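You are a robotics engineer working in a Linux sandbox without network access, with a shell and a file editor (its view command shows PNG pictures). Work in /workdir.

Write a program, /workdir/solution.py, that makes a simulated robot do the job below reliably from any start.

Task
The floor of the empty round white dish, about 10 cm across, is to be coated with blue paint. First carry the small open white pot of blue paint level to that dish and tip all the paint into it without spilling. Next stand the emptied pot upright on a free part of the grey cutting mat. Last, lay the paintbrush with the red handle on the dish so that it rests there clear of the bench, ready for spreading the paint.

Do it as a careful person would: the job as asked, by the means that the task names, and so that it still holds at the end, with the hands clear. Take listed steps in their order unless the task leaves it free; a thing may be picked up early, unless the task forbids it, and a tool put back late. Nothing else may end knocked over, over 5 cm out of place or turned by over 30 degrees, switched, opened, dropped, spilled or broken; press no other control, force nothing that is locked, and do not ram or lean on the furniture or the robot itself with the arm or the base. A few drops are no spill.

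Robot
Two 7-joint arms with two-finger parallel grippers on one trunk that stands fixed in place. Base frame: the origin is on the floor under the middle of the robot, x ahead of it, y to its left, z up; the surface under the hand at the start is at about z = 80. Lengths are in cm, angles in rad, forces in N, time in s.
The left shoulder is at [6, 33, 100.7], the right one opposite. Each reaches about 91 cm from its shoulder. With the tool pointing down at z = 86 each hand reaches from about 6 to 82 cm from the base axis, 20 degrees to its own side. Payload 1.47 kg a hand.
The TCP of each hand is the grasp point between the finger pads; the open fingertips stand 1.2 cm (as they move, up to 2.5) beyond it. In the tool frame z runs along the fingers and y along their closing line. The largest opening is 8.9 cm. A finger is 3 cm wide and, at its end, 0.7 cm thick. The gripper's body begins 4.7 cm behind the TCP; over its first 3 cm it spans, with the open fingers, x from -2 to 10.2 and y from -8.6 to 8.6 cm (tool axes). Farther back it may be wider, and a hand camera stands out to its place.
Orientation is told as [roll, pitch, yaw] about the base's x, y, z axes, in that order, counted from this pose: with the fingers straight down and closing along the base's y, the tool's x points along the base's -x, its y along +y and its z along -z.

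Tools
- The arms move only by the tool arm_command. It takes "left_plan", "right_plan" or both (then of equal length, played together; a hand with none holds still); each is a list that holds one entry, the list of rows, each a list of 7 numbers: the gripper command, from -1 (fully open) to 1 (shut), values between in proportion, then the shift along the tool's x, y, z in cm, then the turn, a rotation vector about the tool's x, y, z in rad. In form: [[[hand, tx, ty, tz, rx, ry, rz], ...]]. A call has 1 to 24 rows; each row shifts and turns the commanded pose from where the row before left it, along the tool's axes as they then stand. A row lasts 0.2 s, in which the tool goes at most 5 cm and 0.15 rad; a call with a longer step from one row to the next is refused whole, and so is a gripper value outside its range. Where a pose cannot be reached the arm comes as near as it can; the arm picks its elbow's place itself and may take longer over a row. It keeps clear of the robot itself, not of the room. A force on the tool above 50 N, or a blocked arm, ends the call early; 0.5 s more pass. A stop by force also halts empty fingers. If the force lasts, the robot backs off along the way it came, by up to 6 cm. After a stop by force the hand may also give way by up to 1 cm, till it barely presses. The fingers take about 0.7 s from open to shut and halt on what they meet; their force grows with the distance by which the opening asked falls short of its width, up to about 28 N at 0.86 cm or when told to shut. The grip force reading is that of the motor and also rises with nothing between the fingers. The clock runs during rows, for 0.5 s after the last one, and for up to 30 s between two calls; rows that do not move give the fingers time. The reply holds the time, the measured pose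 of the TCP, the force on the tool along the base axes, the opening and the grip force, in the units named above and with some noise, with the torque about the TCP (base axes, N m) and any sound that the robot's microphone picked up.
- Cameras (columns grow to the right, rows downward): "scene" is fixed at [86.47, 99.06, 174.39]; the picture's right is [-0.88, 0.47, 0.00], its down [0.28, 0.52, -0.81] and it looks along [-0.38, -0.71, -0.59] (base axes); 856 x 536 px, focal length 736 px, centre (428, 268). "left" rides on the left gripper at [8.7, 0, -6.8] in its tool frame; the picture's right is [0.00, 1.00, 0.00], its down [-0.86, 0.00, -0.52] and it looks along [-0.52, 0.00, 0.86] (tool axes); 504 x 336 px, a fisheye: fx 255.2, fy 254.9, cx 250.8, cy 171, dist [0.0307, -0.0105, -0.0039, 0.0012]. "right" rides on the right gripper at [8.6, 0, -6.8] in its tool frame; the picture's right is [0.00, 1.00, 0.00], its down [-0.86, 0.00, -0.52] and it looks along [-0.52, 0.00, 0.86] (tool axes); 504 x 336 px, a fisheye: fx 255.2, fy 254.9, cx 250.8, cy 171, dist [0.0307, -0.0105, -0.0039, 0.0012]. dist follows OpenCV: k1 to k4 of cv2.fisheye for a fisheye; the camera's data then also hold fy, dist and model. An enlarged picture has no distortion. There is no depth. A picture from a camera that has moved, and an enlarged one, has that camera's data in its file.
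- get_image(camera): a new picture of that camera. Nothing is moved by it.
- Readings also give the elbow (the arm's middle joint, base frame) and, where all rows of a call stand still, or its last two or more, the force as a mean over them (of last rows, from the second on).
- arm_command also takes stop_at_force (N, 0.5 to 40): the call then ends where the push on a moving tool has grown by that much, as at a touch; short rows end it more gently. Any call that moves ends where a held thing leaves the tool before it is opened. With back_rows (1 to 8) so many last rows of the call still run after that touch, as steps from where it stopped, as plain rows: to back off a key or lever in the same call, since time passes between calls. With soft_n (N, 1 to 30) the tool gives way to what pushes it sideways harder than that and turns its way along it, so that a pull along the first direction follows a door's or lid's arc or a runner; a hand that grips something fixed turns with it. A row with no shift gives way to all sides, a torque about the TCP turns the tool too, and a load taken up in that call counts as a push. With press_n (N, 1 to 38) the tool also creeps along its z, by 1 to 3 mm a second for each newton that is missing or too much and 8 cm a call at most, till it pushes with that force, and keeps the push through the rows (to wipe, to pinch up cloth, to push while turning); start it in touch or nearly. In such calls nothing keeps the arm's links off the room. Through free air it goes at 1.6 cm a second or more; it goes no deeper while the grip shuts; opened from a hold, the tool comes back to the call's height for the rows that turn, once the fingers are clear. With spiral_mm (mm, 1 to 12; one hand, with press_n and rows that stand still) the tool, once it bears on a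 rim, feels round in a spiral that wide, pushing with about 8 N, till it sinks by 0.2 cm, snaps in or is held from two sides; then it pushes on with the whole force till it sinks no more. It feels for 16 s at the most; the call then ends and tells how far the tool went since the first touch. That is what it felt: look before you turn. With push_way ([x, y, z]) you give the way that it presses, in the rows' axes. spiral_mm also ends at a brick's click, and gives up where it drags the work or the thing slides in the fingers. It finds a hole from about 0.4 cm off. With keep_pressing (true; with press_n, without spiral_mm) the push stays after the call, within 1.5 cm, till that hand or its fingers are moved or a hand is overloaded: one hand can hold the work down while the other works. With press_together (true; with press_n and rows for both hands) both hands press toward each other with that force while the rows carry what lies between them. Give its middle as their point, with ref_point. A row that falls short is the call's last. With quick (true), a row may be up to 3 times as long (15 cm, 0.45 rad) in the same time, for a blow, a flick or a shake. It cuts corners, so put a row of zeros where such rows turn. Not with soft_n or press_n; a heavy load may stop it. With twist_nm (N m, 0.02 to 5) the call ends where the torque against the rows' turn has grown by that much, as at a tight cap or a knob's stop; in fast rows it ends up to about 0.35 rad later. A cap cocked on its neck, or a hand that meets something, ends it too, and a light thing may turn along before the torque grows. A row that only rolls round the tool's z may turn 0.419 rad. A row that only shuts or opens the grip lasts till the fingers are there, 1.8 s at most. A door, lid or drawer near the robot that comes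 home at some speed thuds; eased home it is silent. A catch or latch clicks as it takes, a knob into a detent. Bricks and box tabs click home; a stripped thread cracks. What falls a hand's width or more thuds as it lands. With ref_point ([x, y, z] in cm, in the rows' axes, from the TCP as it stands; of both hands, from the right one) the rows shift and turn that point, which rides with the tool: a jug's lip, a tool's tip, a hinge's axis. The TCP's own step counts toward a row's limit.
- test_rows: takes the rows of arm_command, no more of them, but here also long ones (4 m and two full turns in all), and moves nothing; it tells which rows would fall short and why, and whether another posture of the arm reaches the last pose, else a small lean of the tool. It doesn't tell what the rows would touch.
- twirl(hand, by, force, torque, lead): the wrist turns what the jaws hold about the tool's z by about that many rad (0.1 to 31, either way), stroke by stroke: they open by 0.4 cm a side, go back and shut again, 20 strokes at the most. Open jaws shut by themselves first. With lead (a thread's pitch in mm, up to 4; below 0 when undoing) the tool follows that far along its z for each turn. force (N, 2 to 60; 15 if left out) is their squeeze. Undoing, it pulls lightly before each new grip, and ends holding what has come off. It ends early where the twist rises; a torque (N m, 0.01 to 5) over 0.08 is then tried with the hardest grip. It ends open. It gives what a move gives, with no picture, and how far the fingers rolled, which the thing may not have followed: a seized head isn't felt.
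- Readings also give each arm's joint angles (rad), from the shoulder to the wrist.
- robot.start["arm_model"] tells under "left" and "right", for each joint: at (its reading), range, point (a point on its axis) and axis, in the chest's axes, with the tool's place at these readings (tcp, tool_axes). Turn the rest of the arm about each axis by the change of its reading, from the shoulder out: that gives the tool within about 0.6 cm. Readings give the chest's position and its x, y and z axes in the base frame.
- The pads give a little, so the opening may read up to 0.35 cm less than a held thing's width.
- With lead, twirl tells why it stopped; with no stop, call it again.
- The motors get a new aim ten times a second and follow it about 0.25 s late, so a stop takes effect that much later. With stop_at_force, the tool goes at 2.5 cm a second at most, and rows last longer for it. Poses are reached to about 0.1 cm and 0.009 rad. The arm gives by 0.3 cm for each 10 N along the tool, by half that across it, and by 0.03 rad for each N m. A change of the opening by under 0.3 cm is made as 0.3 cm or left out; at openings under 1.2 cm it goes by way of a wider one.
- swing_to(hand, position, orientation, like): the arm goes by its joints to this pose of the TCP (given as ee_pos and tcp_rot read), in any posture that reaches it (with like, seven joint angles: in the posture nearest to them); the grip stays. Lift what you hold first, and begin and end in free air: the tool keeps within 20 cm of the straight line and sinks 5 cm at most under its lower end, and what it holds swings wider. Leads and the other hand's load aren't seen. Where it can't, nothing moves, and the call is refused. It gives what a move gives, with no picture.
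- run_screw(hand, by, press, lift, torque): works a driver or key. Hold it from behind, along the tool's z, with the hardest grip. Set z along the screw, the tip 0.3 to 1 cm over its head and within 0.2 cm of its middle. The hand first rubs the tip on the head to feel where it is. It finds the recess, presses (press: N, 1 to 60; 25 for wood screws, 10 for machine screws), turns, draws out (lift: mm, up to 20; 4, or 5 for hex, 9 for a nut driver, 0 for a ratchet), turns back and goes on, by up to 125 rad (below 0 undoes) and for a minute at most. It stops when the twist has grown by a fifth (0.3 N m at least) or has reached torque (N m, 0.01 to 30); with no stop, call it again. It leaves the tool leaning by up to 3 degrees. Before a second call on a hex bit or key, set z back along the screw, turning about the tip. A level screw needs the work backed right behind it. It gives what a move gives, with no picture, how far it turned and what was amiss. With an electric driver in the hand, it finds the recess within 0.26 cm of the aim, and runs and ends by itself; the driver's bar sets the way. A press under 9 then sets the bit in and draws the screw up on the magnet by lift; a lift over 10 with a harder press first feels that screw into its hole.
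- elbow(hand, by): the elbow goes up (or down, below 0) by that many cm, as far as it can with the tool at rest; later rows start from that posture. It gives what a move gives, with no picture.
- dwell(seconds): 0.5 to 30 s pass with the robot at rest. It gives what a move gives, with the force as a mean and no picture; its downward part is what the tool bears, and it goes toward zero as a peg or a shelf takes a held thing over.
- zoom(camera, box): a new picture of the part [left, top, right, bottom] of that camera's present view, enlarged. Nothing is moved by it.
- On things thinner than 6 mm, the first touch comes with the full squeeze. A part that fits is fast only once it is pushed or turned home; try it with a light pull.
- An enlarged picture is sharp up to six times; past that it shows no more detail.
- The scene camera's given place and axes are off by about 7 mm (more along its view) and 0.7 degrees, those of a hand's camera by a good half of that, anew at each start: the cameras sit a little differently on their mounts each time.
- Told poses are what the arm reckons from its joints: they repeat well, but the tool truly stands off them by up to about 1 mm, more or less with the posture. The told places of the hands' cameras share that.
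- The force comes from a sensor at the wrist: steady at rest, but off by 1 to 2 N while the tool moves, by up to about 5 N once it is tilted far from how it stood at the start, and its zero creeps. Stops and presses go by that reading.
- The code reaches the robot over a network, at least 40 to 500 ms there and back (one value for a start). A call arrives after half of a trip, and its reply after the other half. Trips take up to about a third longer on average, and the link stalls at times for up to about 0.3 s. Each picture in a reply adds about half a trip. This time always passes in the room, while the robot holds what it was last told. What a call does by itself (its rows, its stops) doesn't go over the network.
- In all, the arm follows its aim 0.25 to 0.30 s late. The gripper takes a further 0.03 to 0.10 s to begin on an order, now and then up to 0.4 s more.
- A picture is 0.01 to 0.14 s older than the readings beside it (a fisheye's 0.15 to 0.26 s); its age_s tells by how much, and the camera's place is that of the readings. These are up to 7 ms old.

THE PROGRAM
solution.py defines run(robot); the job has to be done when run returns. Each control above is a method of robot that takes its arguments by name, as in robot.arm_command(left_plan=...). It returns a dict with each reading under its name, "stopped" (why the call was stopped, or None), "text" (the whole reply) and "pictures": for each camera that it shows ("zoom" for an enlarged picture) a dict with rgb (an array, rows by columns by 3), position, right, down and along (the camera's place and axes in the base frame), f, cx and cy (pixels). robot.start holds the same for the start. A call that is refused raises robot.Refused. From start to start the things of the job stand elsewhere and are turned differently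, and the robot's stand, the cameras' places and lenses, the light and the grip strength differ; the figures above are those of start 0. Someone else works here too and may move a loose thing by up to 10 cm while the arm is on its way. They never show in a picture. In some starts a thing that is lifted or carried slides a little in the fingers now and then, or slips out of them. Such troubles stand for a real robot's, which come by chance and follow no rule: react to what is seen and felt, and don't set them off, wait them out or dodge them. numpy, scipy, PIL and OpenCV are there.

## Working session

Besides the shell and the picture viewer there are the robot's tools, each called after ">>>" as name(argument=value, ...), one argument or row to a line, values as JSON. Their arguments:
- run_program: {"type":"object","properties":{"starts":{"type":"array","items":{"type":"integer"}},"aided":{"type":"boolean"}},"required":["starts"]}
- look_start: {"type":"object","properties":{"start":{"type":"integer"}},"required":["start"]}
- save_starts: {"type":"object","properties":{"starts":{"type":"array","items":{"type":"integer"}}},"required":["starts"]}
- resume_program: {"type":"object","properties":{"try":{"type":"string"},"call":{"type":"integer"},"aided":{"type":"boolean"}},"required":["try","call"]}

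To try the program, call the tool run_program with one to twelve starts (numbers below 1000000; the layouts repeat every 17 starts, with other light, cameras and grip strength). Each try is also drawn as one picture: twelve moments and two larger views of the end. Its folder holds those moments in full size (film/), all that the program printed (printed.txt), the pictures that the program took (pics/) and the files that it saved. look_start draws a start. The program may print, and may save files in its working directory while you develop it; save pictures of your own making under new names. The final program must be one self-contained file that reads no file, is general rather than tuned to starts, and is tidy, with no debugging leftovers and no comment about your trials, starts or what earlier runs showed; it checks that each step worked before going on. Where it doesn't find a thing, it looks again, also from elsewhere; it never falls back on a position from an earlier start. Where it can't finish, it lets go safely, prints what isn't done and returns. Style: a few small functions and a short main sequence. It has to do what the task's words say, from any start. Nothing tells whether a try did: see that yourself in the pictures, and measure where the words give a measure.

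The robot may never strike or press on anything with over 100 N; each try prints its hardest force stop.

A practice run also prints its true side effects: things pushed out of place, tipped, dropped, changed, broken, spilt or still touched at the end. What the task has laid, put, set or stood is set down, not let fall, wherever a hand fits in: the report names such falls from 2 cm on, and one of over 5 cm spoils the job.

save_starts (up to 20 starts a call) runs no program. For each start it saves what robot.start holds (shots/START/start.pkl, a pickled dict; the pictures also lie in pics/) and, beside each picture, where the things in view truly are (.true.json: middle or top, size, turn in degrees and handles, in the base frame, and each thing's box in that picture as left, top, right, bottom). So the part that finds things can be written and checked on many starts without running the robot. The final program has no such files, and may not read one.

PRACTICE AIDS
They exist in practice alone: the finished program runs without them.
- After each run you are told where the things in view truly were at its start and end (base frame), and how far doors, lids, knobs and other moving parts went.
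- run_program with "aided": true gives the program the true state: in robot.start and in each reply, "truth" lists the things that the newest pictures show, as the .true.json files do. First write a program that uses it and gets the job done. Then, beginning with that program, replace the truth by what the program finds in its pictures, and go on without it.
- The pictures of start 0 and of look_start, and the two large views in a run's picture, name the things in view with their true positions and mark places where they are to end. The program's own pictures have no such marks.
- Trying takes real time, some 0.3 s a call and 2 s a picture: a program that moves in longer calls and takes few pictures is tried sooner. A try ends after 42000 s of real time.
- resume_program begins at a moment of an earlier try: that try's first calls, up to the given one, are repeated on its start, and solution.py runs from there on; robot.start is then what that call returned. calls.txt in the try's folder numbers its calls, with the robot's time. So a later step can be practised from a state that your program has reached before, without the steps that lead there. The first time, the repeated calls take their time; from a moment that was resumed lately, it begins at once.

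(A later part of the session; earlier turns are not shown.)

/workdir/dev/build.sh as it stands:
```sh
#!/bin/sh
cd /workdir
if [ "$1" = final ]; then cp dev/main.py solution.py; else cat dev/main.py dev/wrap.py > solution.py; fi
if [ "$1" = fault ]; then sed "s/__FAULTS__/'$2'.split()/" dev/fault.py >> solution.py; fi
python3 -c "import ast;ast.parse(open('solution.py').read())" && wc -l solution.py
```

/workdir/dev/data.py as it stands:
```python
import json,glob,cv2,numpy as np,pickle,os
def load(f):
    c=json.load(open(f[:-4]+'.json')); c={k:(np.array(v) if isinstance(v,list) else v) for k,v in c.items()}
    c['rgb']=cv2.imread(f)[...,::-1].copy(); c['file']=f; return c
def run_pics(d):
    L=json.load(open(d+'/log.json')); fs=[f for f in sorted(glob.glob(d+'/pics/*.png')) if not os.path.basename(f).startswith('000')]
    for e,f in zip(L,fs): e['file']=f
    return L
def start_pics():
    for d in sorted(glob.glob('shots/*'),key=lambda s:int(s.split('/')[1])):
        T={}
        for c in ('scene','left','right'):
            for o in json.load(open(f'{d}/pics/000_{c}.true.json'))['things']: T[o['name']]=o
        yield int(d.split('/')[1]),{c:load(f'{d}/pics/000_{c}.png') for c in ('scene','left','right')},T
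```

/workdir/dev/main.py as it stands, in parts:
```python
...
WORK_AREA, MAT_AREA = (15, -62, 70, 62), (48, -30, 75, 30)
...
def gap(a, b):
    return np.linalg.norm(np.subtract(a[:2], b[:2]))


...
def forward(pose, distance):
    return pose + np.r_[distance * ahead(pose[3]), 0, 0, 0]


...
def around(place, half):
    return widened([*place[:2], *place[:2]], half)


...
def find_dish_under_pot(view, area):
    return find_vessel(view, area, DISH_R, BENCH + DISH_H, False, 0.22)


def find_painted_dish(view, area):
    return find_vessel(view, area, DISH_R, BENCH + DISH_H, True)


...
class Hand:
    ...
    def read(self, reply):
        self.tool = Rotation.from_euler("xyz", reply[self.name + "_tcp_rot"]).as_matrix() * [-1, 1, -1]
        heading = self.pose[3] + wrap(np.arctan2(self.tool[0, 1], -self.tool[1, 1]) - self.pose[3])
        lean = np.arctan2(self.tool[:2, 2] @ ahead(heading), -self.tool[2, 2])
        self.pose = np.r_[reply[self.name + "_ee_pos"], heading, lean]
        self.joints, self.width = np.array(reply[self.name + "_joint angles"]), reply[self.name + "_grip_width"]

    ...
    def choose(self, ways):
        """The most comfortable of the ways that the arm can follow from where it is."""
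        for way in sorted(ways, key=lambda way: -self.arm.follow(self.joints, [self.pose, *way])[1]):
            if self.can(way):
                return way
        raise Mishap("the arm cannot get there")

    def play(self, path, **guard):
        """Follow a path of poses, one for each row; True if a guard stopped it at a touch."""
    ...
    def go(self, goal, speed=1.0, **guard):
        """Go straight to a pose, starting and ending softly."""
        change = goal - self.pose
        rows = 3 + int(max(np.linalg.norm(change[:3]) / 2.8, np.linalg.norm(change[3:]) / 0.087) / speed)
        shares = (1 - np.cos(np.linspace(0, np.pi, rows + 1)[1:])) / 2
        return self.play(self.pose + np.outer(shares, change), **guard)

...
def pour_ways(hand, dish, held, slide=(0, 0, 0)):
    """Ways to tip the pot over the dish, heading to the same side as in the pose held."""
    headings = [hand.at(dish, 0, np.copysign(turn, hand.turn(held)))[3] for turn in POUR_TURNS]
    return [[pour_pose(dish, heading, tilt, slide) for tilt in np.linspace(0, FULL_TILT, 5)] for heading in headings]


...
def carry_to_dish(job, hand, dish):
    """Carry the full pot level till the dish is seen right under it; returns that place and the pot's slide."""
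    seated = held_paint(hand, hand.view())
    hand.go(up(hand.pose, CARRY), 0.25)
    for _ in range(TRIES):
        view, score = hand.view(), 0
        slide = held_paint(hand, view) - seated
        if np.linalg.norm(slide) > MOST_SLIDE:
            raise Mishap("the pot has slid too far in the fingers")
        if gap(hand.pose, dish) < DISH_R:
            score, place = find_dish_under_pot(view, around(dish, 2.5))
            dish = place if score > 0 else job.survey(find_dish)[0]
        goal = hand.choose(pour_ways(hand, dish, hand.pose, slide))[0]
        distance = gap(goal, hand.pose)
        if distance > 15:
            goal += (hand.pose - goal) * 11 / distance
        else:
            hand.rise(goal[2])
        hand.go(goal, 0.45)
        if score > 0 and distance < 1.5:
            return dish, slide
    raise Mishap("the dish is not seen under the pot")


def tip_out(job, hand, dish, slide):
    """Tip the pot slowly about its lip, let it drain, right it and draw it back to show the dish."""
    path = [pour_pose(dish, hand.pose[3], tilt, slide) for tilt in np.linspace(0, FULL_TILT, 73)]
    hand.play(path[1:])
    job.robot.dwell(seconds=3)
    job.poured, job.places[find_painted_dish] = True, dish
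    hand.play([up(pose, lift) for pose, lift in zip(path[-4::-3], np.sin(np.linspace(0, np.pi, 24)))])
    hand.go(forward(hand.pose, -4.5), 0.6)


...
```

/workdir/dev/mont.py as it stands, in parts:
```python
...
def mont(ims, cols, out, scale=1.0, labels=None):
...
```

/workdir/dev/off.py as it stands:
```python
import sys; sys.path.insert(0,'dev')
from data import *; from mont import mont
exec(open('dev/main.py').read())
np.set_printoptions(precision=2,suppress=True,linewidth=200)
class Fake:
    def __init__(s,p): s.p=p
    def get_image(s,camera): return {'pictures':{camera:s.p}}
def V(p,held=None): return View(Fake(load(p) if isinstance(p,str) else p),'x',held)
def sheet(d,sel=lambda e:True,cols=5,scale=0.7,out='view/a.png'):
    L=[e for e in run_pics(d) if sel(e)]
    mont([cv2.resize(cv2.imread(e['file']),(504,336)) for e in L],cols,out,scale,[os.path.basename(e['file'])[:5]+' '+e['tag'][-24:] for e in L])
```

View /workdir/view/a.png

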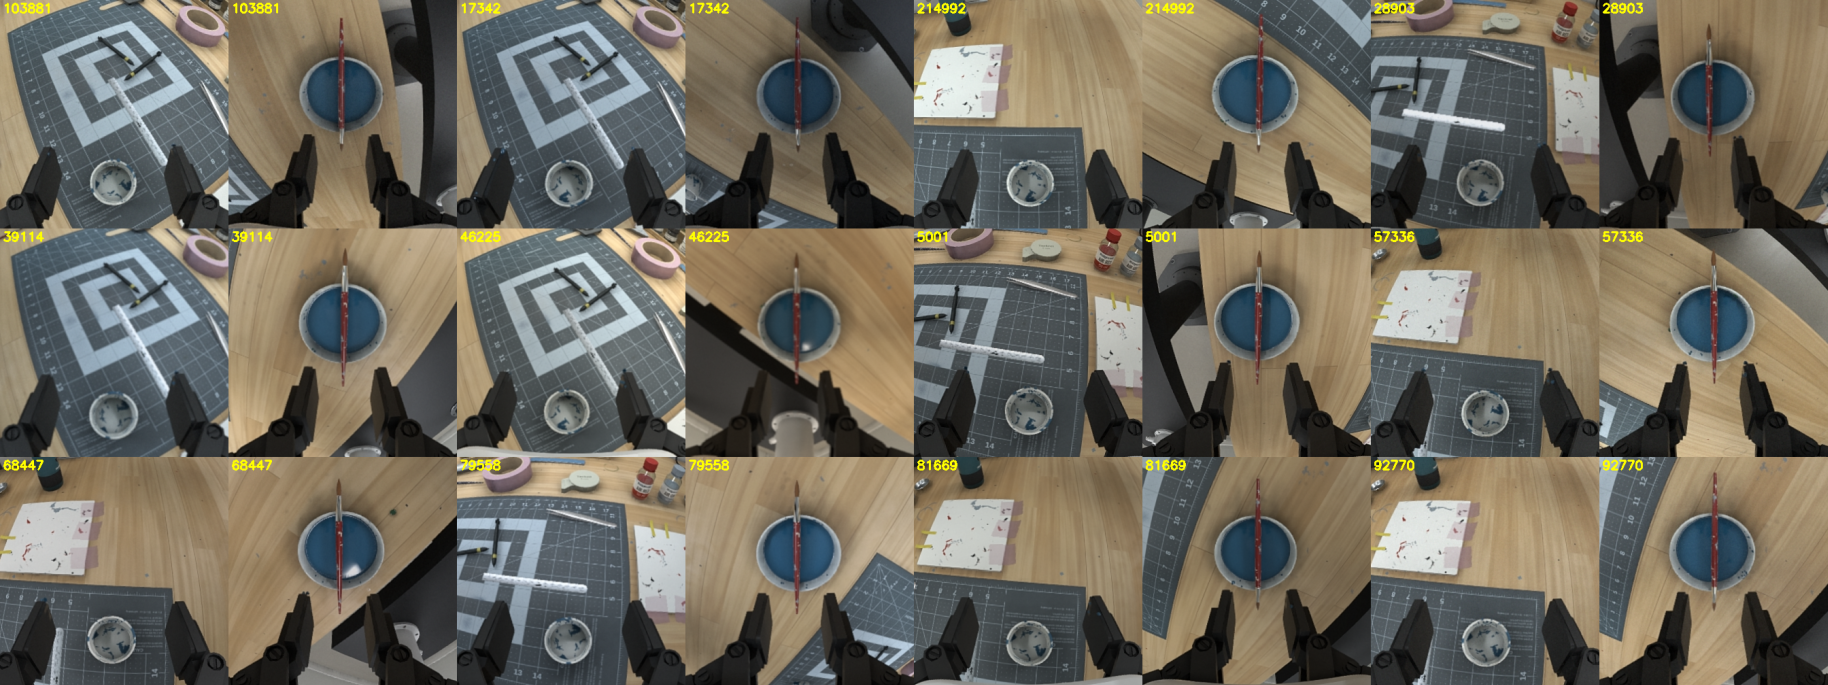

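```bash
cd /workdir; ls runs/020_start68447/pics/*.png | tr '\n' ' ' | sed 's#runs/020_start68447/pics/##g'; cat > dev/under.py <<'E'
import sys,glob,re,json
exec(open('dev/off.py').read())
def tcp_of(c,name):
    r,d,a=(np.array(c[k]) for k in ('right','down','along'))
    M=np.array([[0,1,0],[-0.86,0,-0.52],[-0.52,0,0.86]]); M/=np.linalg.norm(M,axis=1,keepdims=True)
    R=np.array([r,d,a]).T@M
    return np.array(c['position'])-R@np.array([8.65,0,-6.8]),R
def cases(pres):
  for pre in pres:
    for d in sorted(glob.glob(f'runs/{pre}_start*')):
        fs=sorted(glob.glob(d+'/pics/*.png'))
        s,dish=find_painted_dish(V(fs[-1]),WORK_AREA)
        for f in fs[3:]:
            if 'scene' in f: continue
            c=load(f); t,R=tcp_of(c,0)
            if gap(t,dish)<4.95 and 86<t[2]<90 and abs(R[2,2]+0.574)<0.05:
                yield f,c,t,dish
if __name__=='__main__':
  out=[]
  for f,c,t,dish in cases(sys.argv[1:]):
    v=V(c,t+[0,0,1.2]); s,p=find_dish_under_pot(v,around(dish,2.5))
    out.append((s,f[5:],gap(p,dish),gap(t,dish)))
  for o in sorted(out)[:14]: print('%.3f %s err %.2f off %.2f'%o)
  print(len(out),np.percentile([o[0] for o in out],[10,50,90]))
E
python3 dev/under.py 017 018 019 020
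```

```text
000_left.png 000_right.png 000_scene.png 001_right.png 002_left.png 012_left.png 016_left.png 021_left.png 026_left.png 028_left.png 032_left.png 037_left.png 038_right.png 039_left.png 040_right.png 041_scene.png 044_left.png 045_right.png 046_left.png 047_right.png 048_scene.png 051_left.png 064_left.png 068_left.png 077_left.png 078_right.png 079_left.png 084_right.png 085_left.png 092_left.png 096_left.png 098_left.png 107_left.png 115_left.png -0.067 020_start39114/pics/038_right.png err 0.35 off 1.33
-0.054 020_start68447/pics/039_left.png err 0.46 off 1.26
-0.034 020_start68447/pics/037_left.png err 0.46 off 1.28
-0.006 020_start68447/pics/046_left.png err 0.56 off 1.22
-0.001 017_start107/pics/036_left.png err 0.21 off 1.36
-0.001 020_start68447/pics/044_left.png err 0.64 off 1.22
0.019 017_start110/pics/036_right.png err 0.56 off 1.19
0.036 020_start68447/pics/051_left.png err 0.56 off 1.20
0.056 017_start113/pics/037_right.png err 0.28 off 1.74
0.057 019_start137/pics/068_left.png err 0.46 off 1.39
0.071 017_start112/pics/036_left.png err 0.93 off 1.63
0.141 017_start115/pics/089_right.png err 1.27 off 1.47
0.169 017_start115/pics/072_right.png err 0.97 off 2.50
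0.185 017_start113/pics/050_right.png err 0.33 off 2.29
65 [0.03 0.24 0.31]
```

```bash
cd /workdir; python3 - <<'E'
import sys; sys.argv=['x']
exec(open('dev/under.py').read().split("if __name__")[0])
out=[]
for f,c,t,dish in cases(['017','018','019','020']):
    v=V(c,t+[0,0,1.2]); s,p=find_dish_under_pot(v,around(dish,2.5)); out.append((s,f))
out.sort()
sel=[out[i] for i in (0,1,4,6,8,9,10,11,20,30,45,60)]
mont([cv2.imread(f) for s,f in sel],4,'view/a.png',0.9,['%.2f %s'%(s,f[14:].replace('pics/','')) for s,f in sel])
E
```

```text
(no output)
```

View /workdir/view/a.png

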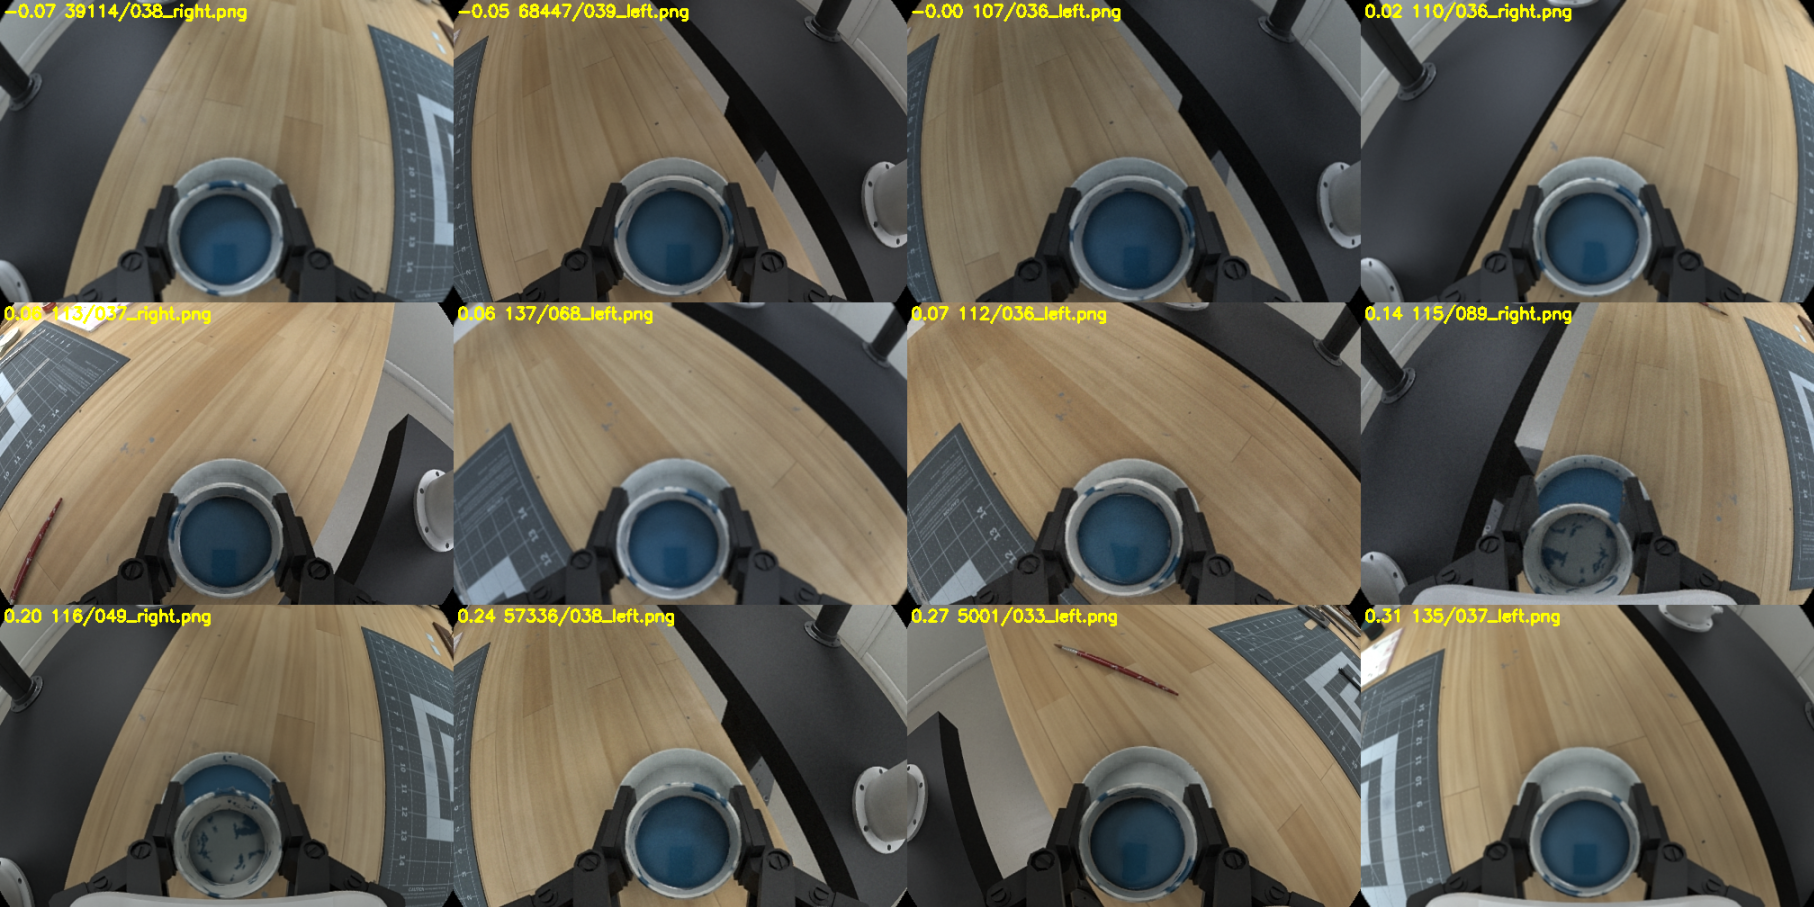

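```bash
cd /workdir; cp dev/main.py dev/main_v20.py; python3 - <<'E'
s=open('dev/main.py').read()
old='''        goal = hand.choose(pour_ways(hand, dish, hand.pose, slide))[0]
        distance'''
new='''        start = hand.choose(pour_ways(hand, dish, hand.pose, slide))[0]
        goal = forward(np.r_[dish, start[2:]], -3)
        distance'''
assert old in s; s=s.replace(old,new)
old='''"""Carry the full pot level till the dish is seen right under it; returns that place and the pot's slide."""'''
new='''"""Carry the full pot level till the dish's far rim shows past it; returns the dish and the pot's slide."""'''
assert old in s; s=s.replace(old,new)
old='''    hand.play(path[1:])
    job.robot.dwell'''
new='''    hand.go(path[0], 0.45)
    hand.play(path[1:])
    job.robot.dwell'''
assert old in s; s=s.replace(old,new)
open('dev/main.py','w').write(s)
E
cat dev/fault.py; dev/build.sh fault "dish dish2"
```

```text
# ---- development fault injection ----
FAULTS=set(__FAULTS__)
_rng=np.random.default_rng()
def _shift(n=10):
    return n*ahead(_rng.uniform(0,6.28))
_survey=Job.survey
def survey(self,*f):
    r=_survey(self,*f)
    for k,find in (('pot',find_full_pot),('brush',find_brush),('dish2',find_painted_dish)):
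        if k in FAULTS and find in f:
            FAULTS.discard(k); d=_shift(_rng.uniform(5,10)); r[f.index(find)][:2]+=d; print('  FAULT',k,d.round(1))
    return r
Job.survey=survey
_carry=carry_to_dish
def carry_to_dish(job,hand,dish):
    if 'dish' in FAULTS:
        FAULTS.discard('dish'); d=_shift(_rng.uniform(2,10)); dish=dish+d; print('  FAULT dish',d.round(1))
    return _carry(job,hand,dish)
_play=Hand.play
def play(self,path,**kw):
    tag=[x.function for x in _inspect.stack(0)[1:4]]
    if self.taken is not None and not kw and gap(path[-1],self.pose)>6:
        for k,fn,lo,hi in (('dropfull','carry_to_dish',0.1,0.4),('dropempty','stand_pot',0.45,1),("dropbrush","put_across",0.6,1.0)):
            if k in FAULTS and fn in tag:
                FAULTS.discard(k); n=min(24,max(1,int(len(path)*_rng.uniform(lo,hi)))); part=list(path[:n]); part+=[part[-1]]*min(2,24-n)
                o=np.full(len(part),self.opening); o[max(0,len(part)-4):]=self.width+1.2
                self.read(self.robot.arm_command(**self.plan(part,o))); self.jaws(self.opening); print('  FAULT',k,self.pose.round(1)); self.taken=None
                raise Mishap('the thing slipped out of the fingers')
    return _play(self,path,**kw)
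Hand.play=play
765 solution.py
```

>>> run_program(
  starts=[0,2,5,7,9,11,14,16],
  aided=true,
)

```text
start 0: the program ran to its end; ended at 164 s after 91 calls; force stops 0; side effects: none; picture: runs/021_start0/film.png
truly, at the start (base frame, cm): blue paint pot middle [37.5, -29.5, 82.0], turned -106.0 degrees; white dish middle [25.4, 5.4, 81.2], turned 12.0 degrees; cutting mat top [64.0, -5.0, 80.2], turned -90.0 degrees; red paintbrush middle [30.2, 30.6, 80.3], turned 122.0 degrees
truly, at the end (base frame, cm): blue paint pot middle [56.0, -21.3, 82.2], turned -72.0 degrees; white dish middle [25.4, 5.4, 81.2], turned 12.0 degrees; cutting mat top [64.0, -5.0, 80.2], turned -90.0 degrees; red paintbrush middle [25.5, 4.8, 82.8], turned 116.0 degrees; airbrush trigger middle [71.0, -50.8, 94.3], slid to -0.0 (shut 0.0, open 0.4); lilac tape piece middle [61.1, -42.8, 80.7], its own corners [[58.9, -41.1, 81.3], [59.0, -44.7, 81.3], [63.5, -44.5, 80.6], [63.3, -40.9, 80.6]], 100% lying open; airbrush power button middle [68.6, -51.4, 86.6], slid to -0.0 (shut 0.0, open 0.2); lilac tape piece middle [61.3, -38.0, 80.7], its own corners [[59.3, -36.1, 81.2], [59.0, -39.7, 81.3], [63.5, -40.0, 80.6], [63.7, -36.4, 80.6]], 100% lying open; mixer power button middle [67.3, 53.2, 84.2], slid to -0.0 (shut 0.0, open 0.2)
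truly, parts that move: mixer power button slides from 0 (shut) to 2 (open) mm: -0 at the start, -0 to -0 on the way, -0 at the end; airbrush trigger slides from 0 (shut) to 4 (open) mm: -0 at the start, -0 to -0 on the way, -0 at the end; tweezers leg turns from 4 (shut) to 0 (open) degrees: 4.2 at the start, 4.2 to 4.2 on the way, 4.2 at the end; airbrush power button slides from 0 (shut) to 2 (open) mm: -0 at the start, -0 to -0 on the way, -0 at the end
  FAULT dish [-4.6 -5.4]
  held pot 33.3 pour_paint/carry_to_dish/carry_to_dish [-0.6 -0.   0.5] 0
  test pour_paint/carry_to_dish/carry_to_dish/choose/can right hand would fall short: row 1, 2, 3, 4, 5 (row 1: the arm would meet the other arm; short by 6.6 cm and 0.035 rad; another po
  test pour_paint/carry_to_dish/carry_to_dish/choose/can right hand would fall short: row 1, 2, 3, 4, 5 (row 1: the arm would meet the other arm; short by 1.0 cm and 0.314 rad; another po
  FAULT dish2 [-5.2 -2.3]
  held ush 137.3 lay_brush/put_across [ 0.6 -0.   2.2] 1
Done.

start 2: the program ran to its end; ended at 217 s after 129 calls; force stops 0; side effects: none; picture: runs/021_start2/film.png
truly, at the start (base frame, cm): blue paint pot middle [47.0, -24.9, 82.0], turned 105.0 degrees; white dish middle [30.9, -11.9, 81.2], turned -138.0 degrees; cutting mat top [69.0, 0.0, 80.2], turned -90.0 degrees; red paintbrush middle [41.3, 16.2, 80.3], turned 77.0 degrees
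truly, at the end (base frame, cm): blue paint pot middle [61.3, -16.1, 82.2], turned 64.0 degrees; white dish middle [30.9, -11.9, 81.2], turned -138.0 degrees; cutting mat top [69.0, 0.0, 80.2], turned -90.0 degrees; red paintbrush middle [30.5, -12.5, 82.8], turned 41.0 degrees
truly, parts that move: airbrush trigger slides from 0 (shut) to 4 (open) mm: -0 at the start, -0 to -0 on the way, -0 at the end; tweezers leg turns from 4 (shut) to 0 (open) degrees: 4.2 at the start, 4.2 to 4.2 on the way, 4.2 at the end
  FAULT dish [-6.6  0.5]
  held pot 29.2 pour_paint/carry_to_dish/carry_to_dish [-0.5  0.   0.6] 0
pour_paint: not found: dish
  FAULT dish2 [-3.1 -5.4]
  held ush 194.0 lay_brush/put_across [ 0.2 -0.   2.1] 1
Done.

start 5: the program ran to its end; ended at 174 s after 92 calls; force stops 0; side effects: none; picture: runs/021_start5/film.png
truly, at the start (base frame, cm): blue paint pot middle [34.9, -11.9, 82.0], turned -43.0 degrees; white dish middle [33.9, 20.7, 81.2], turned -36.0 degrees; cutting mat top [69.0, 0.0, 80.2], turned -90.0 degrees; red paintbrush middle [38.3, 40.9, 80.3], turned -14.0 degrees
truly, at the end (base frame, cm): blue paint pot middle [61.3, -14.8, 82.2], turned -9.0 degrees; white dish middle [33.9, 20.7, 81.2], turned -36.0 degrees; cutting mat top [69.0, 0.0, 80.2], turned -90.0 degrees; red paintbrush middle [33.8, 20.3, 82.7], turned -50.0 degrees
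truly, parts that move: tweezers leg turns from 4 (shut) to 0 (open) degrees: 4.2 at the start, 4.2 to 4.2 on the way, 4.2 at the end; mixer power button slides from 0 (shut) to 2 (open) mm: -0 at the start, -0 to -0 on the way, -0 at the end
  FAULT dish [-5.9  5.4]
  held pot 33.3 pour_paint/carry_to_dish/carry_to_dish [-0.7  0.1  0.5] 0
  held pot 87.9 pour_paint [-0.6 -0.   0. ] 1
  FAULT dish2 [7.4 3.3]
  held ush 151.3 lay_brush/put_across [0.4 0.  2.3] 1
Done.

start 7: the program ran to its end; ended at 152 s after 89 calls; force stops 0; side effects: none; picture: runs/021_start7/film.png
truly, at the start (base frame, cm): blue paint pot middle [44.7, -19.7, 82.0], turned -166.0 degrees; white dish middle [32.1, -15.8, 81.2], turned -46.0 degrees; cutting mat top [69.0, -5.0, 80.2], turned -90.0 degrees; red paintbrush middle [45.7, 14.6, 80.3], turned 52.0 degrees
truly, at the end (base frame, cm): blue paint pot middle [61.6, -21.4, 82.2], turned 142.0 degrees; white dish middle [32.1, -15.8, 81.2], turned -46.0 degrees; cutting mat top [69.0, -5.0, 80.2], turned -90.0 degrees; red paintbrush middle [31.9, -15.4, 82.8], turned 15.0 degrees
truly, parts that move: tweezers leg turns from 4 (shut) to 0 (open) degrees: 4.2 at the start, 4.2 to 4.2 on the way, 4.2 at the end; airbrush trigger slides from 0 (shut) to 4 (open) mm: -0 at the start, -0 to -0 on the way, -0 at the end; holder arm turns from -100 (shut) to 100 (open) degrees: 0 at the start, 0 to 0 on the way, 0 at the end
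  FAULT dish [ 5.2 -6.8]
  held pot 27.5 pour_paint/carry_to_dish/carry_to_dish [-0.5 -0.1  0.7] 0
  FAULT dish2 [ 6.  -5.9]
  held ush 127.6 lay_brush/put_across [-0.6 -0.   2.2] 0
Done.

start 9: the program ran to its end; ended at 140 s after 93 calls; force stops 0; side effects: none; picture: runs/021_start9/film.png
truly, at the start (base frame, cm): blue paint pot middle [29.4, -10.1, 82.0], turned -129.0 degrees; white dish middle [42.9, -6.8, 81.2], turned 120.0 degrees; cutting mat top [69.0, 5.0, 80.2], turned -90.0 degrees; red paintbrush middle [47.7, 25.5, 80.3], turned -98.0 degrees
truly, at the end (base frame, cm): blue paint pot middle [61.5, -11.2, 82.2], turned -84.0 degrees; white dish middle [42.9, -6.8, 81.2], turned 120.0 degrees; cutting mat top [69.0, 5.0, 80.2], turned -90.0 degrees; red paintbrush middle [43.1, -7.0, 82.8], turned -135.0 degrees
truly, parts that move: tweezers leg turns from 4 (shut) to 0 (open) degrees: 4.2 at the start, 4.2 to 4.2 on the way, 4.2 at the end; holder arm turns from -100 (shut) to 100 (open) degrees: 0 at the start, 0 to 0 on the way, 0 at the end; holder clip turns from 0 (shut) to 26 (open) degrees: -0 at the start, -0 to -0 on the way, -0 at the end
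  FAULT dish [-5.6  7.4]
  held pot 26.3 pour_paint/carry_to_dish/carry_to_dish [-0.8  0.   0.3] 0
  FAULT dish2 [ 4.4 -2.5]
  held ush 120.1 lay_brush/put_across [-0.4  0.   2.1] 0
Done.

start 11: the program ran to its end; ended at 171 s after 92 calls; force stops 0; side effects: none; picture: runs/021_start11/film.png
truly, at the start (base frame, cm): blue paint pot middle [48.5, -36.9, 82.0], turned 161.0 degrees; white dish middle [32.1, -14.8, 81.2], turned 20.0 degrees; cutting mat top [69.0, 0.0, 80.2], turned -90.0 degrees; red paintbrush middle [45.3, 1.7, 80.3], turned 97.0 degrees; steel rule middle [68.5, -10.0, 80.2], turned -90.0 degrees; model torpedo middle [72.2, 3.2, 80.6], turned -77.0 degrees; model torpedo middle [75.0, -2.3, 80.6], turned -165.0 degrees
truly, at the end (base frame, cm): blue paint pot middle [61.5, -16.5, 82.2], turned 164.0 degrees; white dish middle [32.1, -14.8, 81.2], turned 20.0 degrees; cutting mat top [69.0, 0.0, 80.2], turned -90.0 degrees; red paintbrush middle [32.1, -15.4, 82.8], turned 74.0 degrees
truly, parts that move: airbrush power button slides from 0 (shut) to 2 (open) mm: -0 at the start, -0 to -0 on the way, -0 at the end; airbrush trigger slides from 0 (shut) to 4 (open) mm: -0 at the start, -0 to -0 on the way, -0 at the end; tweezers leg turns from 4 (shut) to 0 (open) degrees: 4.2 at the start, 4.2 to 4.2 on the way, 4.2 at the end
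  FAULT dish [-1.5 -8.6]
  held pot 31.7 pour_paint/carry_to_dish/carry_to_dish [-0.8  0.   0.3] 0
  held pot 51.2 pour_paint/carry_to_dish/carry_to_dish [-1.2  0.1  0.2] 2
  FAULT dish2 [4.3 5.3]
  held ush 145.4 lay_brush/put_across [0.6 0.1 2.1] 1
Done.

start 14: the program ran to its end; ended at 171 s after 92 calls; force stops 0; side effects: none; picture: runs/021_start14/film.png
truly, at the start (base frame, cm): blue paint pot middle [43.3, -38.8, 82.0], turned -147.0 degrees; white dish middle [32.9, -11.6, 81.2], turned -107.0 degrees; cutting mat top [64.0, 0.0, 80.2], turned -90.0 degrees; red paintbrush middle [45.2, 38.0, 80.3], turned -2.0 degrees; lilac tape piece middle [61.2, -28.1, 80.7], its own corners [[59.0, -26.4, 81.3], [59.1, -30.0, 81.2], [63.6, -29.8, 80.6], [63.4, -26.2, 80.6]], 100% lying open
truly, at the end (base frame, cm): blue paint pot middle [55.3, -16.5, 82.2], turned -155.0 degrees; white dish middle [32.9, -11.6, 81.2], turned -107.0 degrees; cutting mat top [64.0, 0.0, 80.2], turned -90.0 degrees; red paintbrush middle [32.8, -11.4, 82.8], turned -68.0 degrees; airbrush trigger middle [71.0, -45.8, 94.3], slid to -0.0 (shut 0.0, open 0.4); lilac tape piece middle [61.1, -37.8, 80.7], its own corners [[58.9, -36.1, 81.3], [59.0, -39.7, 81.3], [63.5, -39.5, 80.6], [63.3, -35.9, 80.6]], 100% lying open; mixer power button middle [67.3, 58.2, 84.2], slid to -0.0 (shut 0.0, open 0.2)
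truly, parts that move: mixer power button slides from 0 (shut) to 2 (open) mm: -0 at the start, -0 to -0 on the way, -0 at the end; tweezers leg turns from 4 (shut) to 0 (open) degrees: 4.2 at the start, 4.2 to 4.2 on the way, 4.2 at the end; airbrush power button slides from 0 (shut) to 2 (open) mm: -0 at the start, -0 to -0 on the way, -0 at the end; airbrush trigger slides from 0 (shut) to 4 (open) mm: -0 at the start, -0 to -0 on the way, -0 at the end; holder arm turns from -100 (shut) to 100 (open) degrees: 0 at the start, 0 to 0 on the way, 0 at the end
  FAULT dish [6.6 0.2]
  held pot 31.8 pour_paint/carry_to_dish/carry_to_dish [-0.5  0.1  0.7] 0
  FAULT dish2 [6.9 3.2]
  held ush 145.3 lay_brush/put_across [-0.4  0.   2.2] 1
Done.

start 16: the program ran to its end; ended at 223 s after 125 calls; force stops 0; side effects: none; picture: runs/021_start16/film.png
truly, at the start (base frame, cm): blue paint pot middle [38.3, -17.7, 82.0], turned -167.0 degrees; white dish middle [40.5, 0.1, 81.2], turned 131.0 degrees; cutting mat top [69.0, -5.0, 80.2], turned -90.0 degrees; red paintbrush middle [44.0, 16.9, 80.3], turned -36.0 degrees
truly, at the end (base frame, cm): blue paint pot middle [60.8, -23.0, 82.2], turned -138.0 degrees; white dish middle [40.5, 0.1, 81.2], turned 131.0 degrees; cutting mat top [69.0, -5.0, 80.2], turned -90.0 degrees; red paintbrush middle [40.2, 0.1, 82.8], turned -57.0 degrees
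truly, parts that move: tweezers leg turns from 4 (shut) to 0 (open) degrees: 4.2 at the start, 4.2 to 4.2 on the way, 4.2 at the end; holder arm turns from -100 (shut) to 100 (open) degrees: 0 at the start, 0 to 0 on the way, 0 at the end; airbrush trigger slides from 0 (shut) to 4 (open) mm: -0 at the start, -0 to -0 on the way, -0 at the end
  FAULT dish [-3.1 -1.5]
  held pot 31.2 pour_paint/carry_to_dish/carry_to_dish [-0.5 -0.1  0.5] 0
pour_paint: not found: dish
  FAULT dish2 [-3.6  4.9]
  held ush 200.7 lay_brush/put_across [-0.4 -0.   2.1] 1
Done.
```

```bash
cd /workdir; dev/build.sh final; cmp dev/main.py solution.py && echo same; awk 'length>120' solution.py
```

```text
697 solution.py
same
```

>>> run_program(
  starts=[39114,68447,143,144,145,146,147,148,149,150,151,152],
)

```text
start 39114: the program ran to its end; ended at 178 s after 85 calls; force stops 0; side effects: none; picture: runs/022_start39114/film.png
truly, at the start (base frame, cm): blue paint pot middle [43.3, -38.8, 82.0], turned -147.0 degrees; white dish middle [32.9, -11.6, 81.2], turned -107.0 degrees; cutting mat top [64.0, 0.0, 80.2], turned -90.0 degrees; red paintbrush middle [45.2, 38.0, 80.3], turned -2.0 degrees; model torpedo middle [67.2, 3.2, 80.6], turned -77.0 degrees
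truly, at the end (base frame, cm): blue paint pot middle [55.6, -17.1, 82.2], turned -157.0 degrees; white dish middle [32.9, -11.6, 81.2], turned -107.0 degrees; cutting mat top [64.0, 0.0, 80.2], turned -90.0 degrees; red paintbrush middle [32.7, -11.5, 82.8], turned -69.0 degrees; airbrush trigger middle [71.0, -45.8, 94.3], slid to -0.0 (shut 0.0, open 0.4); lilac tape piece middle [61.1, -37.8, 80.7], its own corners [[58.9, -36.1, 81.3], [59.0, -39.7, 81.3], [63.5, -39.5, 80.6], [63.3, -35.9, 80.6]], 100% lying open; mixer power button middle [67.3, 58.2, 84.2], slid to -0.0 (shut 0.0, open 0.2)
truly, parts that move: mixer power button slides from 0 (shut) to 2 (open) mm: -0 at the start, -0 to -0 on the way, -0 at the end; airbrush trigger slides from 0 (shut) to 4 (open) mm: -0 at the start, -0 to -0 on the way, -0 at the end; tweezers leg turns from 4 (shut) to 0 (open) degrees: 4.2 at the start, 4.2 to 4.2 on the way, 4.2 at the end; airbrush power button slides from 0 (shut) to 2 (open) mm: -0 at the start, -0 to -0 on the way, -0 at the end; holder arm turns from -100 (shut) to 100 (open) degrees: 0 at the start, 0 to 0 on the way, 0 at the end
Done.

start 68447: the program ran to its end; ended at 155 s after 86 calls; force stops 0; side effects: none; picture: runs/022_start68447/film.png
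truly, at the start (base frame, cm): blue paint pot middle [34.9, -11.9, 82.0], turned -43.0 degrees; white dish middle [33.9, 20.7, 81.2], turned -36.0 degrees; cutting mat top [69.0, 0.0, 80.2], turned -90.0 degrees; red paintbrush middle [38.3, 40.9, 80.3], turned -14.0 degrees
truly, at the end (base frame, cm): blue paint pot middle [61.5, -16.9, 82.2], turned -8.0 degrees; white dish middle [33.9, 20.7, 81.2], turned -36.0 degrees; cutting mat top [69.0, 0.0, 80.2], turned -90.0 degrees; red paintbrush middle [33.8, 21.1, 82.8], turned -51.0 degrees
truly, parts that move: tweezers leg turns from 4 (shut) to 0 (open) degrees: 4.2 at the start, 4.2 to 4.2 on the way, 4.2 at the end; mixer power button slides from 0 (shut) to 2 (open) mm: -0 at the start, -0 to -0 on the way, -0 at the end
Done.

start 143: the program ran to its end; ended at 140 s after 82 calls; force stops 0; side effects: none; picture: runs/022_start143/film.png
truly, at the start (base frame, cm): blue paint pot middle [44.7, -19.7, 82.0], turned -166.0 degrees; white dish middle [32.1, -15.8, 81.2], turned -46.0 degrees; cutting mat top [69.0, -5.0, 80.2], turned -90.0 degrees; red paintbrush middle [45.7, 14.6, 80.3], turned 52.0 degrees; model torpedo middle [72.2, -1.8, 80.6], turned -77.0 degrees; model torpedo middle [75.0, -7.3, 80.6], turned -165.0 degrees; steel rule middle [68.5, -15.0, 80.2], turned -90.0 degrees; decal middle [74.0, 24.5, 80.1], its own corners [[72.9, 25.9, 80.2], [73.2, 22.9, 80.2], [75.2, 23.1, 80.0], [74.9, 26.1, 80.0]], 100% lying open; holder arm middle [87.4, 15.3, 88.4], turned to 0.0 degrees (shut -100.0, open 100.0); decal middle [74.5, 29.5, 80.1], its own corners [[73.7, 31.1, 80.1], [73.3, 28.1, 80.1], [75.3, 27.9, 80.1], [75.7, 30.8, 80.1]], 100% lying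 open; wooden stirring stick middle [83.7, 13.8, 80.3], turned -83.0 degrees
truly, at the end (base frame, cm): blue paint pot middle [61.1, -21.3, 82.2], turned 143.0 degrees; white dish middle [32.1, -15.8, 81.2], turned -46.0 degrees; cutting mat top [69.0, -5.0, 80.2], turned -90.0 degrees; red paintbrush middle [31.7, -15.6, 82.8], turned 15.0 degrees
truly, parts that move: holder arm turns from -100 (shut) to 100 (open) degrees: 0 at the start, 0 to 0 on the way, 0 at the end; tweezers leg turns from 4 (shut) to 0 (open) degrees: 4.2 at the start, 4.2 to 4.2 on the way, 4.2 at the end; airbrush power button slides from 0 (shut) to 2 (open) mm: -0 at the start, -0 to -0 on the way, -0 at the end; airbrush trigger slides from 0 (shut) to 4 (open) mm: -0 at the start, -0 to -0 on the way, -0 at the end
Done.

start 144: the program ran to its end; ended at 142 s after 84 calls; force stops 0; side effects: none; picture: runs/022_start144/film.png
truly, at the start (base frame, cm): blue paint pot middle [29.4, -31.7, 82.0], turned -155.0 degrees; white dish middle [27.9, -9.0, 81.2], turned -112.0 degrees; cutting mat top [64.0, 0.0, 80.2], turned -90.0 degrees; red paintbrush middle [34.3, 41.3, 80.3], turned -145.0 degrees
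truly, at the end (base frame, cm): blue paint pot middle [56.6, -16.5, 82.2], turned 154.0 degrees; white dish middle [27.9, -9.0, 81.2], turned -112.0 degrees; cutting mat top [64.0, 0.0, 80.2], turned -90.0 degrees; red paintbrush middle [27.9, -8.7, 82.7], turned 136.0 degrees; airbrush trigger middle [71.0, -45.8, 94.3], slid to -0.0 (shut 0.0, open 0.4); lilac tape piece middle [61.1, -37.8, 80.7], its own corners [[58.9, -36.1, 81.3], [59.0, -39.7, 81.3], [63.5, -39.5, 80.6], [63.3, -35.9, 80.6]], 100% lying open; airbrush power button middle [68.6, -46.4, 86.6], slid to -0.0 (shut 0.0, open 0.2)
truly, parts that move: airbrush trigger slides from 0 (shut) to 4 (open) mm: -0 at the start, -0 to -0 on the way, -0 at the end; mixer power button slides from 0 (shut) to 2 (open) mm: -0 at the start, -0 to -0 on the way, -0 at the end; tweezers leg turns from 4 (shut) to 0 (open) degrees: 4.2 at the start, 4.2 to 4.2 on the way, 4.2 at the end; airbrush power button slides from 0 (shut) to 2 (open) mm: -0 at the start, -0 to -0 on the way, -0 at the end
Done.

start 145: the program ran to its end; ended at 154 s after 88 calls; force stops 0; side effects: none; picture: runs/022_start145/film.png
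truly, at the start (base frame, cm): blue paint pot middle [29.4, -10.1, 82.0], turned -129.0 degrees; white dish middle [42.9, -6.8, 81.2], turned 120.0 degrees; cutting mat top [69.0, 5.0, 80.2], turned -90.0 degrees; red paintbrush middle [47.7, 25.5, 80.3], turned -98.0 degrees; lilac tape piece middle [66.2, -23.1, 80.7], its own corners [[64.0, -21.4, 81.3], [64.1, -25.0, 81.2], [68.6, -24.8, 80.6], [68.4, -21.2, 80.6]], 100% lying open; lilac tape piece middle [66.3, -28.0, 80.7], its own corners [[64.3, -26.1, 81.2], [64.0, -29.7, 81.3], [68.5, -30.0, 80.6], [68.7, -26.4, 80.6]], 100% lying open; steel rule middle [68.5, -5.0, 80.2], turned -90.0 degrees
truly, at the end (base frame, cm): blue paint pot middle [61.6, -9.8, 82.2], turned -84.0 degrees; white dish middle [42.9, -6.8, 81.2], turned 120.0 degrees; cutting mat top [69.0, 5.0, 80.2], turned -90.0 degrees; red paintbrush middle [43.4, -6.5, 82.8], turned -133.0 degrees
truly, parts that move: tweezers leg turns from 4 (shut) to 0 (open) degrees: 4.2 at the start, 4.2 to 4.2 on the way, 4.2 at the end; holder arm turns from -100 (shut) to 100 (open) degrees: 0 at the start, 0 to 0 on the way, 0 at the end
Done.

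start 146: the program ran to its end; ended at 176 s after 114 calls; force stops 0; side effects: none; picture: runs/022_start146/film.png
truly, at the start (base frame, cm): blue paint pot middle [32.4, -20.2, 82.0], turned -101.0 degrees; white dish middle [46.9, -7.6, 81.2], turned 0.0 degrees; cutting mat top [69.0, -5.0, 80.2], turned -90.0 degrees; red paintbrush middle [44.7, 26.0, 80.3], turned -112.0 degrees
truly, at the end (base frame, cm): blue paint pot middle [61.4, -20.6, 82.2], turned -65.0 degrees; white dish middle [46.9, -7.6, 81.2], turned 0.0 degrees; cutting mat top [69.0, -5.0, 80.2], turned -90.0 degrees; red paintbrush middle [46.8, -7.5, 82.8], turned -146.0 degrees
truly, parts that move: tweezers leg turns from 4 (shut) to 0 (open) degrees: 4.2 at the start, 4.2 to 4.2 on the way, 4.2 at the end; holder arm turns from -100 (shut) to 100 (open) degrees: 0 at the start, 0 to 0 on the way, 0 at the end; mixer power button slides from 0 (shut) to 2 (open) mm: -0 at the start, -0 to -0 on the way, -0 at the end
pour_paint: the pot has slid too far in the fingers
pour_paint: the thing slipped out of the fingers
Done.

start 147: the program ran to its end; ended at 163 s after 86 calls; force stops 0; side effects: none; picture: runs/022_start147/film.png
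truly, at the start (base frame, cm): blue paint pot middle [48.5, -36.9, 82.0], turned 161.0 degrees; white dish middle [32.1, -14.8, 81.2], turned 20.0 degrees; cutting mat top [69.0, 0.0, 80.2], turned -90.0 degrees; red paintbrush middle [45.3, 1.7, 80.3], turned 97.0 degrees
truly, at the end (base frame, cm): blue paint pot middle [61.5, -16.5, 82.2], turned 163.0 degrees; white dish middle [32.1, -14.8, 81.2], turned 20.0 degrees; cutting mat top [69.0, 0.0, 80.2], turned -90.0 degrees; red paintbrush middle [31.7, -15.3, 82.8], turned 74.0 degrees
truly, parts that move: tweezers leg turns from 4 (shut) to 0 (open) degrees: 4.2 at the start, 4.2 to 4.2 on the way, 4.2 at the end; airbrush power button slides from 0 (shut) to 2 (open) mm: -0 at the start, -0 to -0 on the way, -0 at the end; airbrush trigger slides from 0 (shut) to 4 (open) mm: -0 at the start, -0 to -0 on the way, -0 at the end
Done.

start 148: the program ran to its end; ended at 145 s after 87 calls; force stops 0; side effects: none; picture: runs/022_start148/film.png
truly, at the start (base frame, cm): blue paint pot middle [31.7, 5.9, 82.0], turned -8.0 degrees; white dish middle [32.1, 21.7, 81.2], turned -155.0 degrees; cutting mat top [69.0, 5.0, 80.2], turned -90.0 degrees; red paintbrush middle [43.4, 47.7, 80.3], turned -103.0 degrees; steel rule middle [68.5, -5.0, 80.2], turned -90.0 degrees
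truly, at the end (base frame, cm): blue paint pot middle [61.6, 19.4, 82.2], turned 55.0 degrees; white dish middle [32.1, 21.7, 81.2], turned -155.0 degrees; cutting mat top [69.0, 5.0, 80.2], turned -90.0 degrees; red paintbrush middle [32.0, 21.6, 82.8], turned -149.0 degrees
truly, parts that move: holder arm turns from -100 (shut) to 100 (open) degrees: 0 at the start, 0 to 0 on the way, 0 at the end; mixer power button slides from 0 (shut) to 2 (open) mm: -0 at the start, -0 to -0 on the way, -0 at the end; holder clip turns from 0 (shut) to 26 (open) degrees: -0 at the start, -0 to -0 on the way, -0 at the end
Done.

start 149: the program ran to its end; ended at 164 s after 85 calls; force stops 0; side effects: none; picture: runs/022_start149/film.png
truly, at the start (base frame, cm): blue paint pot middle [46.7, -8.8, 82.0], turned 39.0 degrees; white dish middle [30.5, -14.6, 81.2], turned -54.0 degrees; cutting mat top [69.0, 5.0, 80.2], turned -90.0 degrees; red paintbrush middle [40.9, 28.9, 80.3], turned -22.0 degrees
truly, at the end (base frame, cm): blue paint pot middle [61.3, -11.4, 82.2], turned 11.0 degrees; white dish middle [30.5, -14.6, 81.2], turned -54.0 degrees; cutting mat top [69.0, 5.0, 80.2], turned -90.0 degrees; red paintbrush middle [30.1, -14.6, 82.8], turned -78.0 degrees
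truly, parts that move: tweezers leg turns from 4 (shut) to 0 (open) degrees: 4.2 at the start, 4.2 to 4.2 on the way, 4.2 at the end
Done.

start 150: the program ran to its end; ended at 205 s after 114 calls; force stops 0; side effects: none; picture: runs/022_start150/film.png
truly, at the start (base frame, cm): blue paint pot middle [43.3, -38.8, 82.0], turned -147.0 degrees; white dish middle [32.9, -11.6, 81.2], turned -107.0 degrees; cutting mat top [64.0, 0.0, 80.2], turned -90.0 degrees; red paintbrush middle [45.2, 38.0, 80.3], turned -2.0 degrees
truly, at the end (base frame, cm): blue paint pot middle [56.4, -16.2, 82.2], turned -134.0 degrees; white dish middle [32.9, -11.6, 81.2], turned -107.0 degrees; cutting mat top [64.0, 0.0, 80.2], turned -90.0 degrees; red paintbrush middle [32.8, -11.3, 82.8], turned -67.0 degrees; airbrush trigger middle [71.0, -45.8, 94.3], slid to -0.0 (shut 0.0, open 0.4); lilac tape piece middle [61.1, -37.8, 80.7], its own corners [[58.9, -36.1, 81.3], [59.0, -39.7, 81.3], [63.5, -39.5, 80.6], [63.3, -35.9, 80.6]], 100% lying open; airbrush power button middle [68.6, -46.4, 86.6], slid to -0.0 (shut 0.0, open 0.2); mixer power button middle [67.3, 58.2, 84.2], slid to -0.0 (shut 0.0, open 0.2)
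truly, parts that move: tweezers leg turns from 4 (shut) to 0 (open) degrees: 4.2 at the start, 4.2 to 4.2 on the way, 4.2 at the end; airbrush power button slides from 0 (shut) to 2 (open) mm: -0 at the start, -0 to -0 on the way, -0 at the end; airbrush trigger slides from 0 (shut) to 4 (open) mm: -0 at the start, -0 to -0 on the way, -0 at the end; mixer power button slides from 0 (shut) to 2 (open) mm: -0 at the start, -0 to -0 on the way, -0 at the end; holder arm turns from -100 (shut) to 100 (open) degrees: 0 at the start, 0 to 0 on the way, 0 at the end
stand_pot: the thing slipped out of the fingers
Done.

start 151: the program ran to its end; ended at 205 s after 108 calls; force stops 0; side effects: none; picture: runs/022_start151/film.png
truly, at the start (base frame, cm): blue paint pot middle [42.3, 4.1, 82.0], turned -163.0 degrees; white dish middle [43.6, 24.7, 81.2], turned -82.0 degrees; cutting mat top [69.0, 5.0, 80.2], turned -90.0 degrees; red paintbrush middle [39.0, 47.0, 80.3], turned 151.0 degrees; steel rule middle [68.5, -5.0, 80.2], turned -90.0 degrees
truly, at the end (base frame, cm): blue paint pot middle [60.1, -11.0, 82.2], turned -164.0 degrees; white dish middle [43.6, 24.7, 81.2], turned -82.0 degrees; cutting mat top [69.0, 5.0, 80.2], turned -90.0 degrees; red paintbrush middle [44.0, 24.3, 82.8], turned 115.0 degrees
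truly, parts that move: tweezers leg turns from 4 (shut) to 0 (open) degrees: 4.2 at the start, 4.2 to 4.2 on the way, 4.2 at the end; holder arm turns from -100 (shut) to 100 (open) degrees: 0 at the start, 0 to 0 on the way, 0 at the end; airbrush power button slides from 0 (shut) to 2 (open) mm: -0 at the start, -0 to -0 on the way, -0 at the end; mixer power button slides from 0 (shut) to 2 (open) mm: -0 at the start, -0 to -0 on the way, -0 at the end
stand_pot: the thing slipped out of the fingers
Done.

start 152: the program ran to its end; ended at 162 s after 86 calls; force stops 0; side effects: none; picture: runs/022_start152/film.png
truly, at the start (base frame, cm): blue paint pot middle [38.3, -17.7, 82.0], turned -167.0 degrees; white dish middle [40.5, 0.1, 81.2], turned 131.0 degrees; cutting mat top [69.0, -5.0, 80.2], turned -90.0 degrees; red paintbrush middle [44.0, 16.9, 80.3], turned -36.0 degrees
truly, at the end (base frame, cm): blue paint pot middle [61.4, -20.5, 82.2], turned -134.0 degrees; white dish middle [40.5, 0.1, 81.2], turned 131.0 degrees; cutting mat top [69.0, -5.0, 80.2], turned -90.0 degrees; red paintbrush middle [40.4, 0.0, 82.8], turned -56.0 degrees
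truly, parts that move: tweezers leg turns from 4 (shut) to 0 (open) degrees: 4.2 at the start, 4.2 to 4.2 on the way, 4.2 at the end; holder arm turns from -100 (shut) to 100 (open) degrees: 0 at the start, 0 to 0 on the way, 0 at the end
Done.
```

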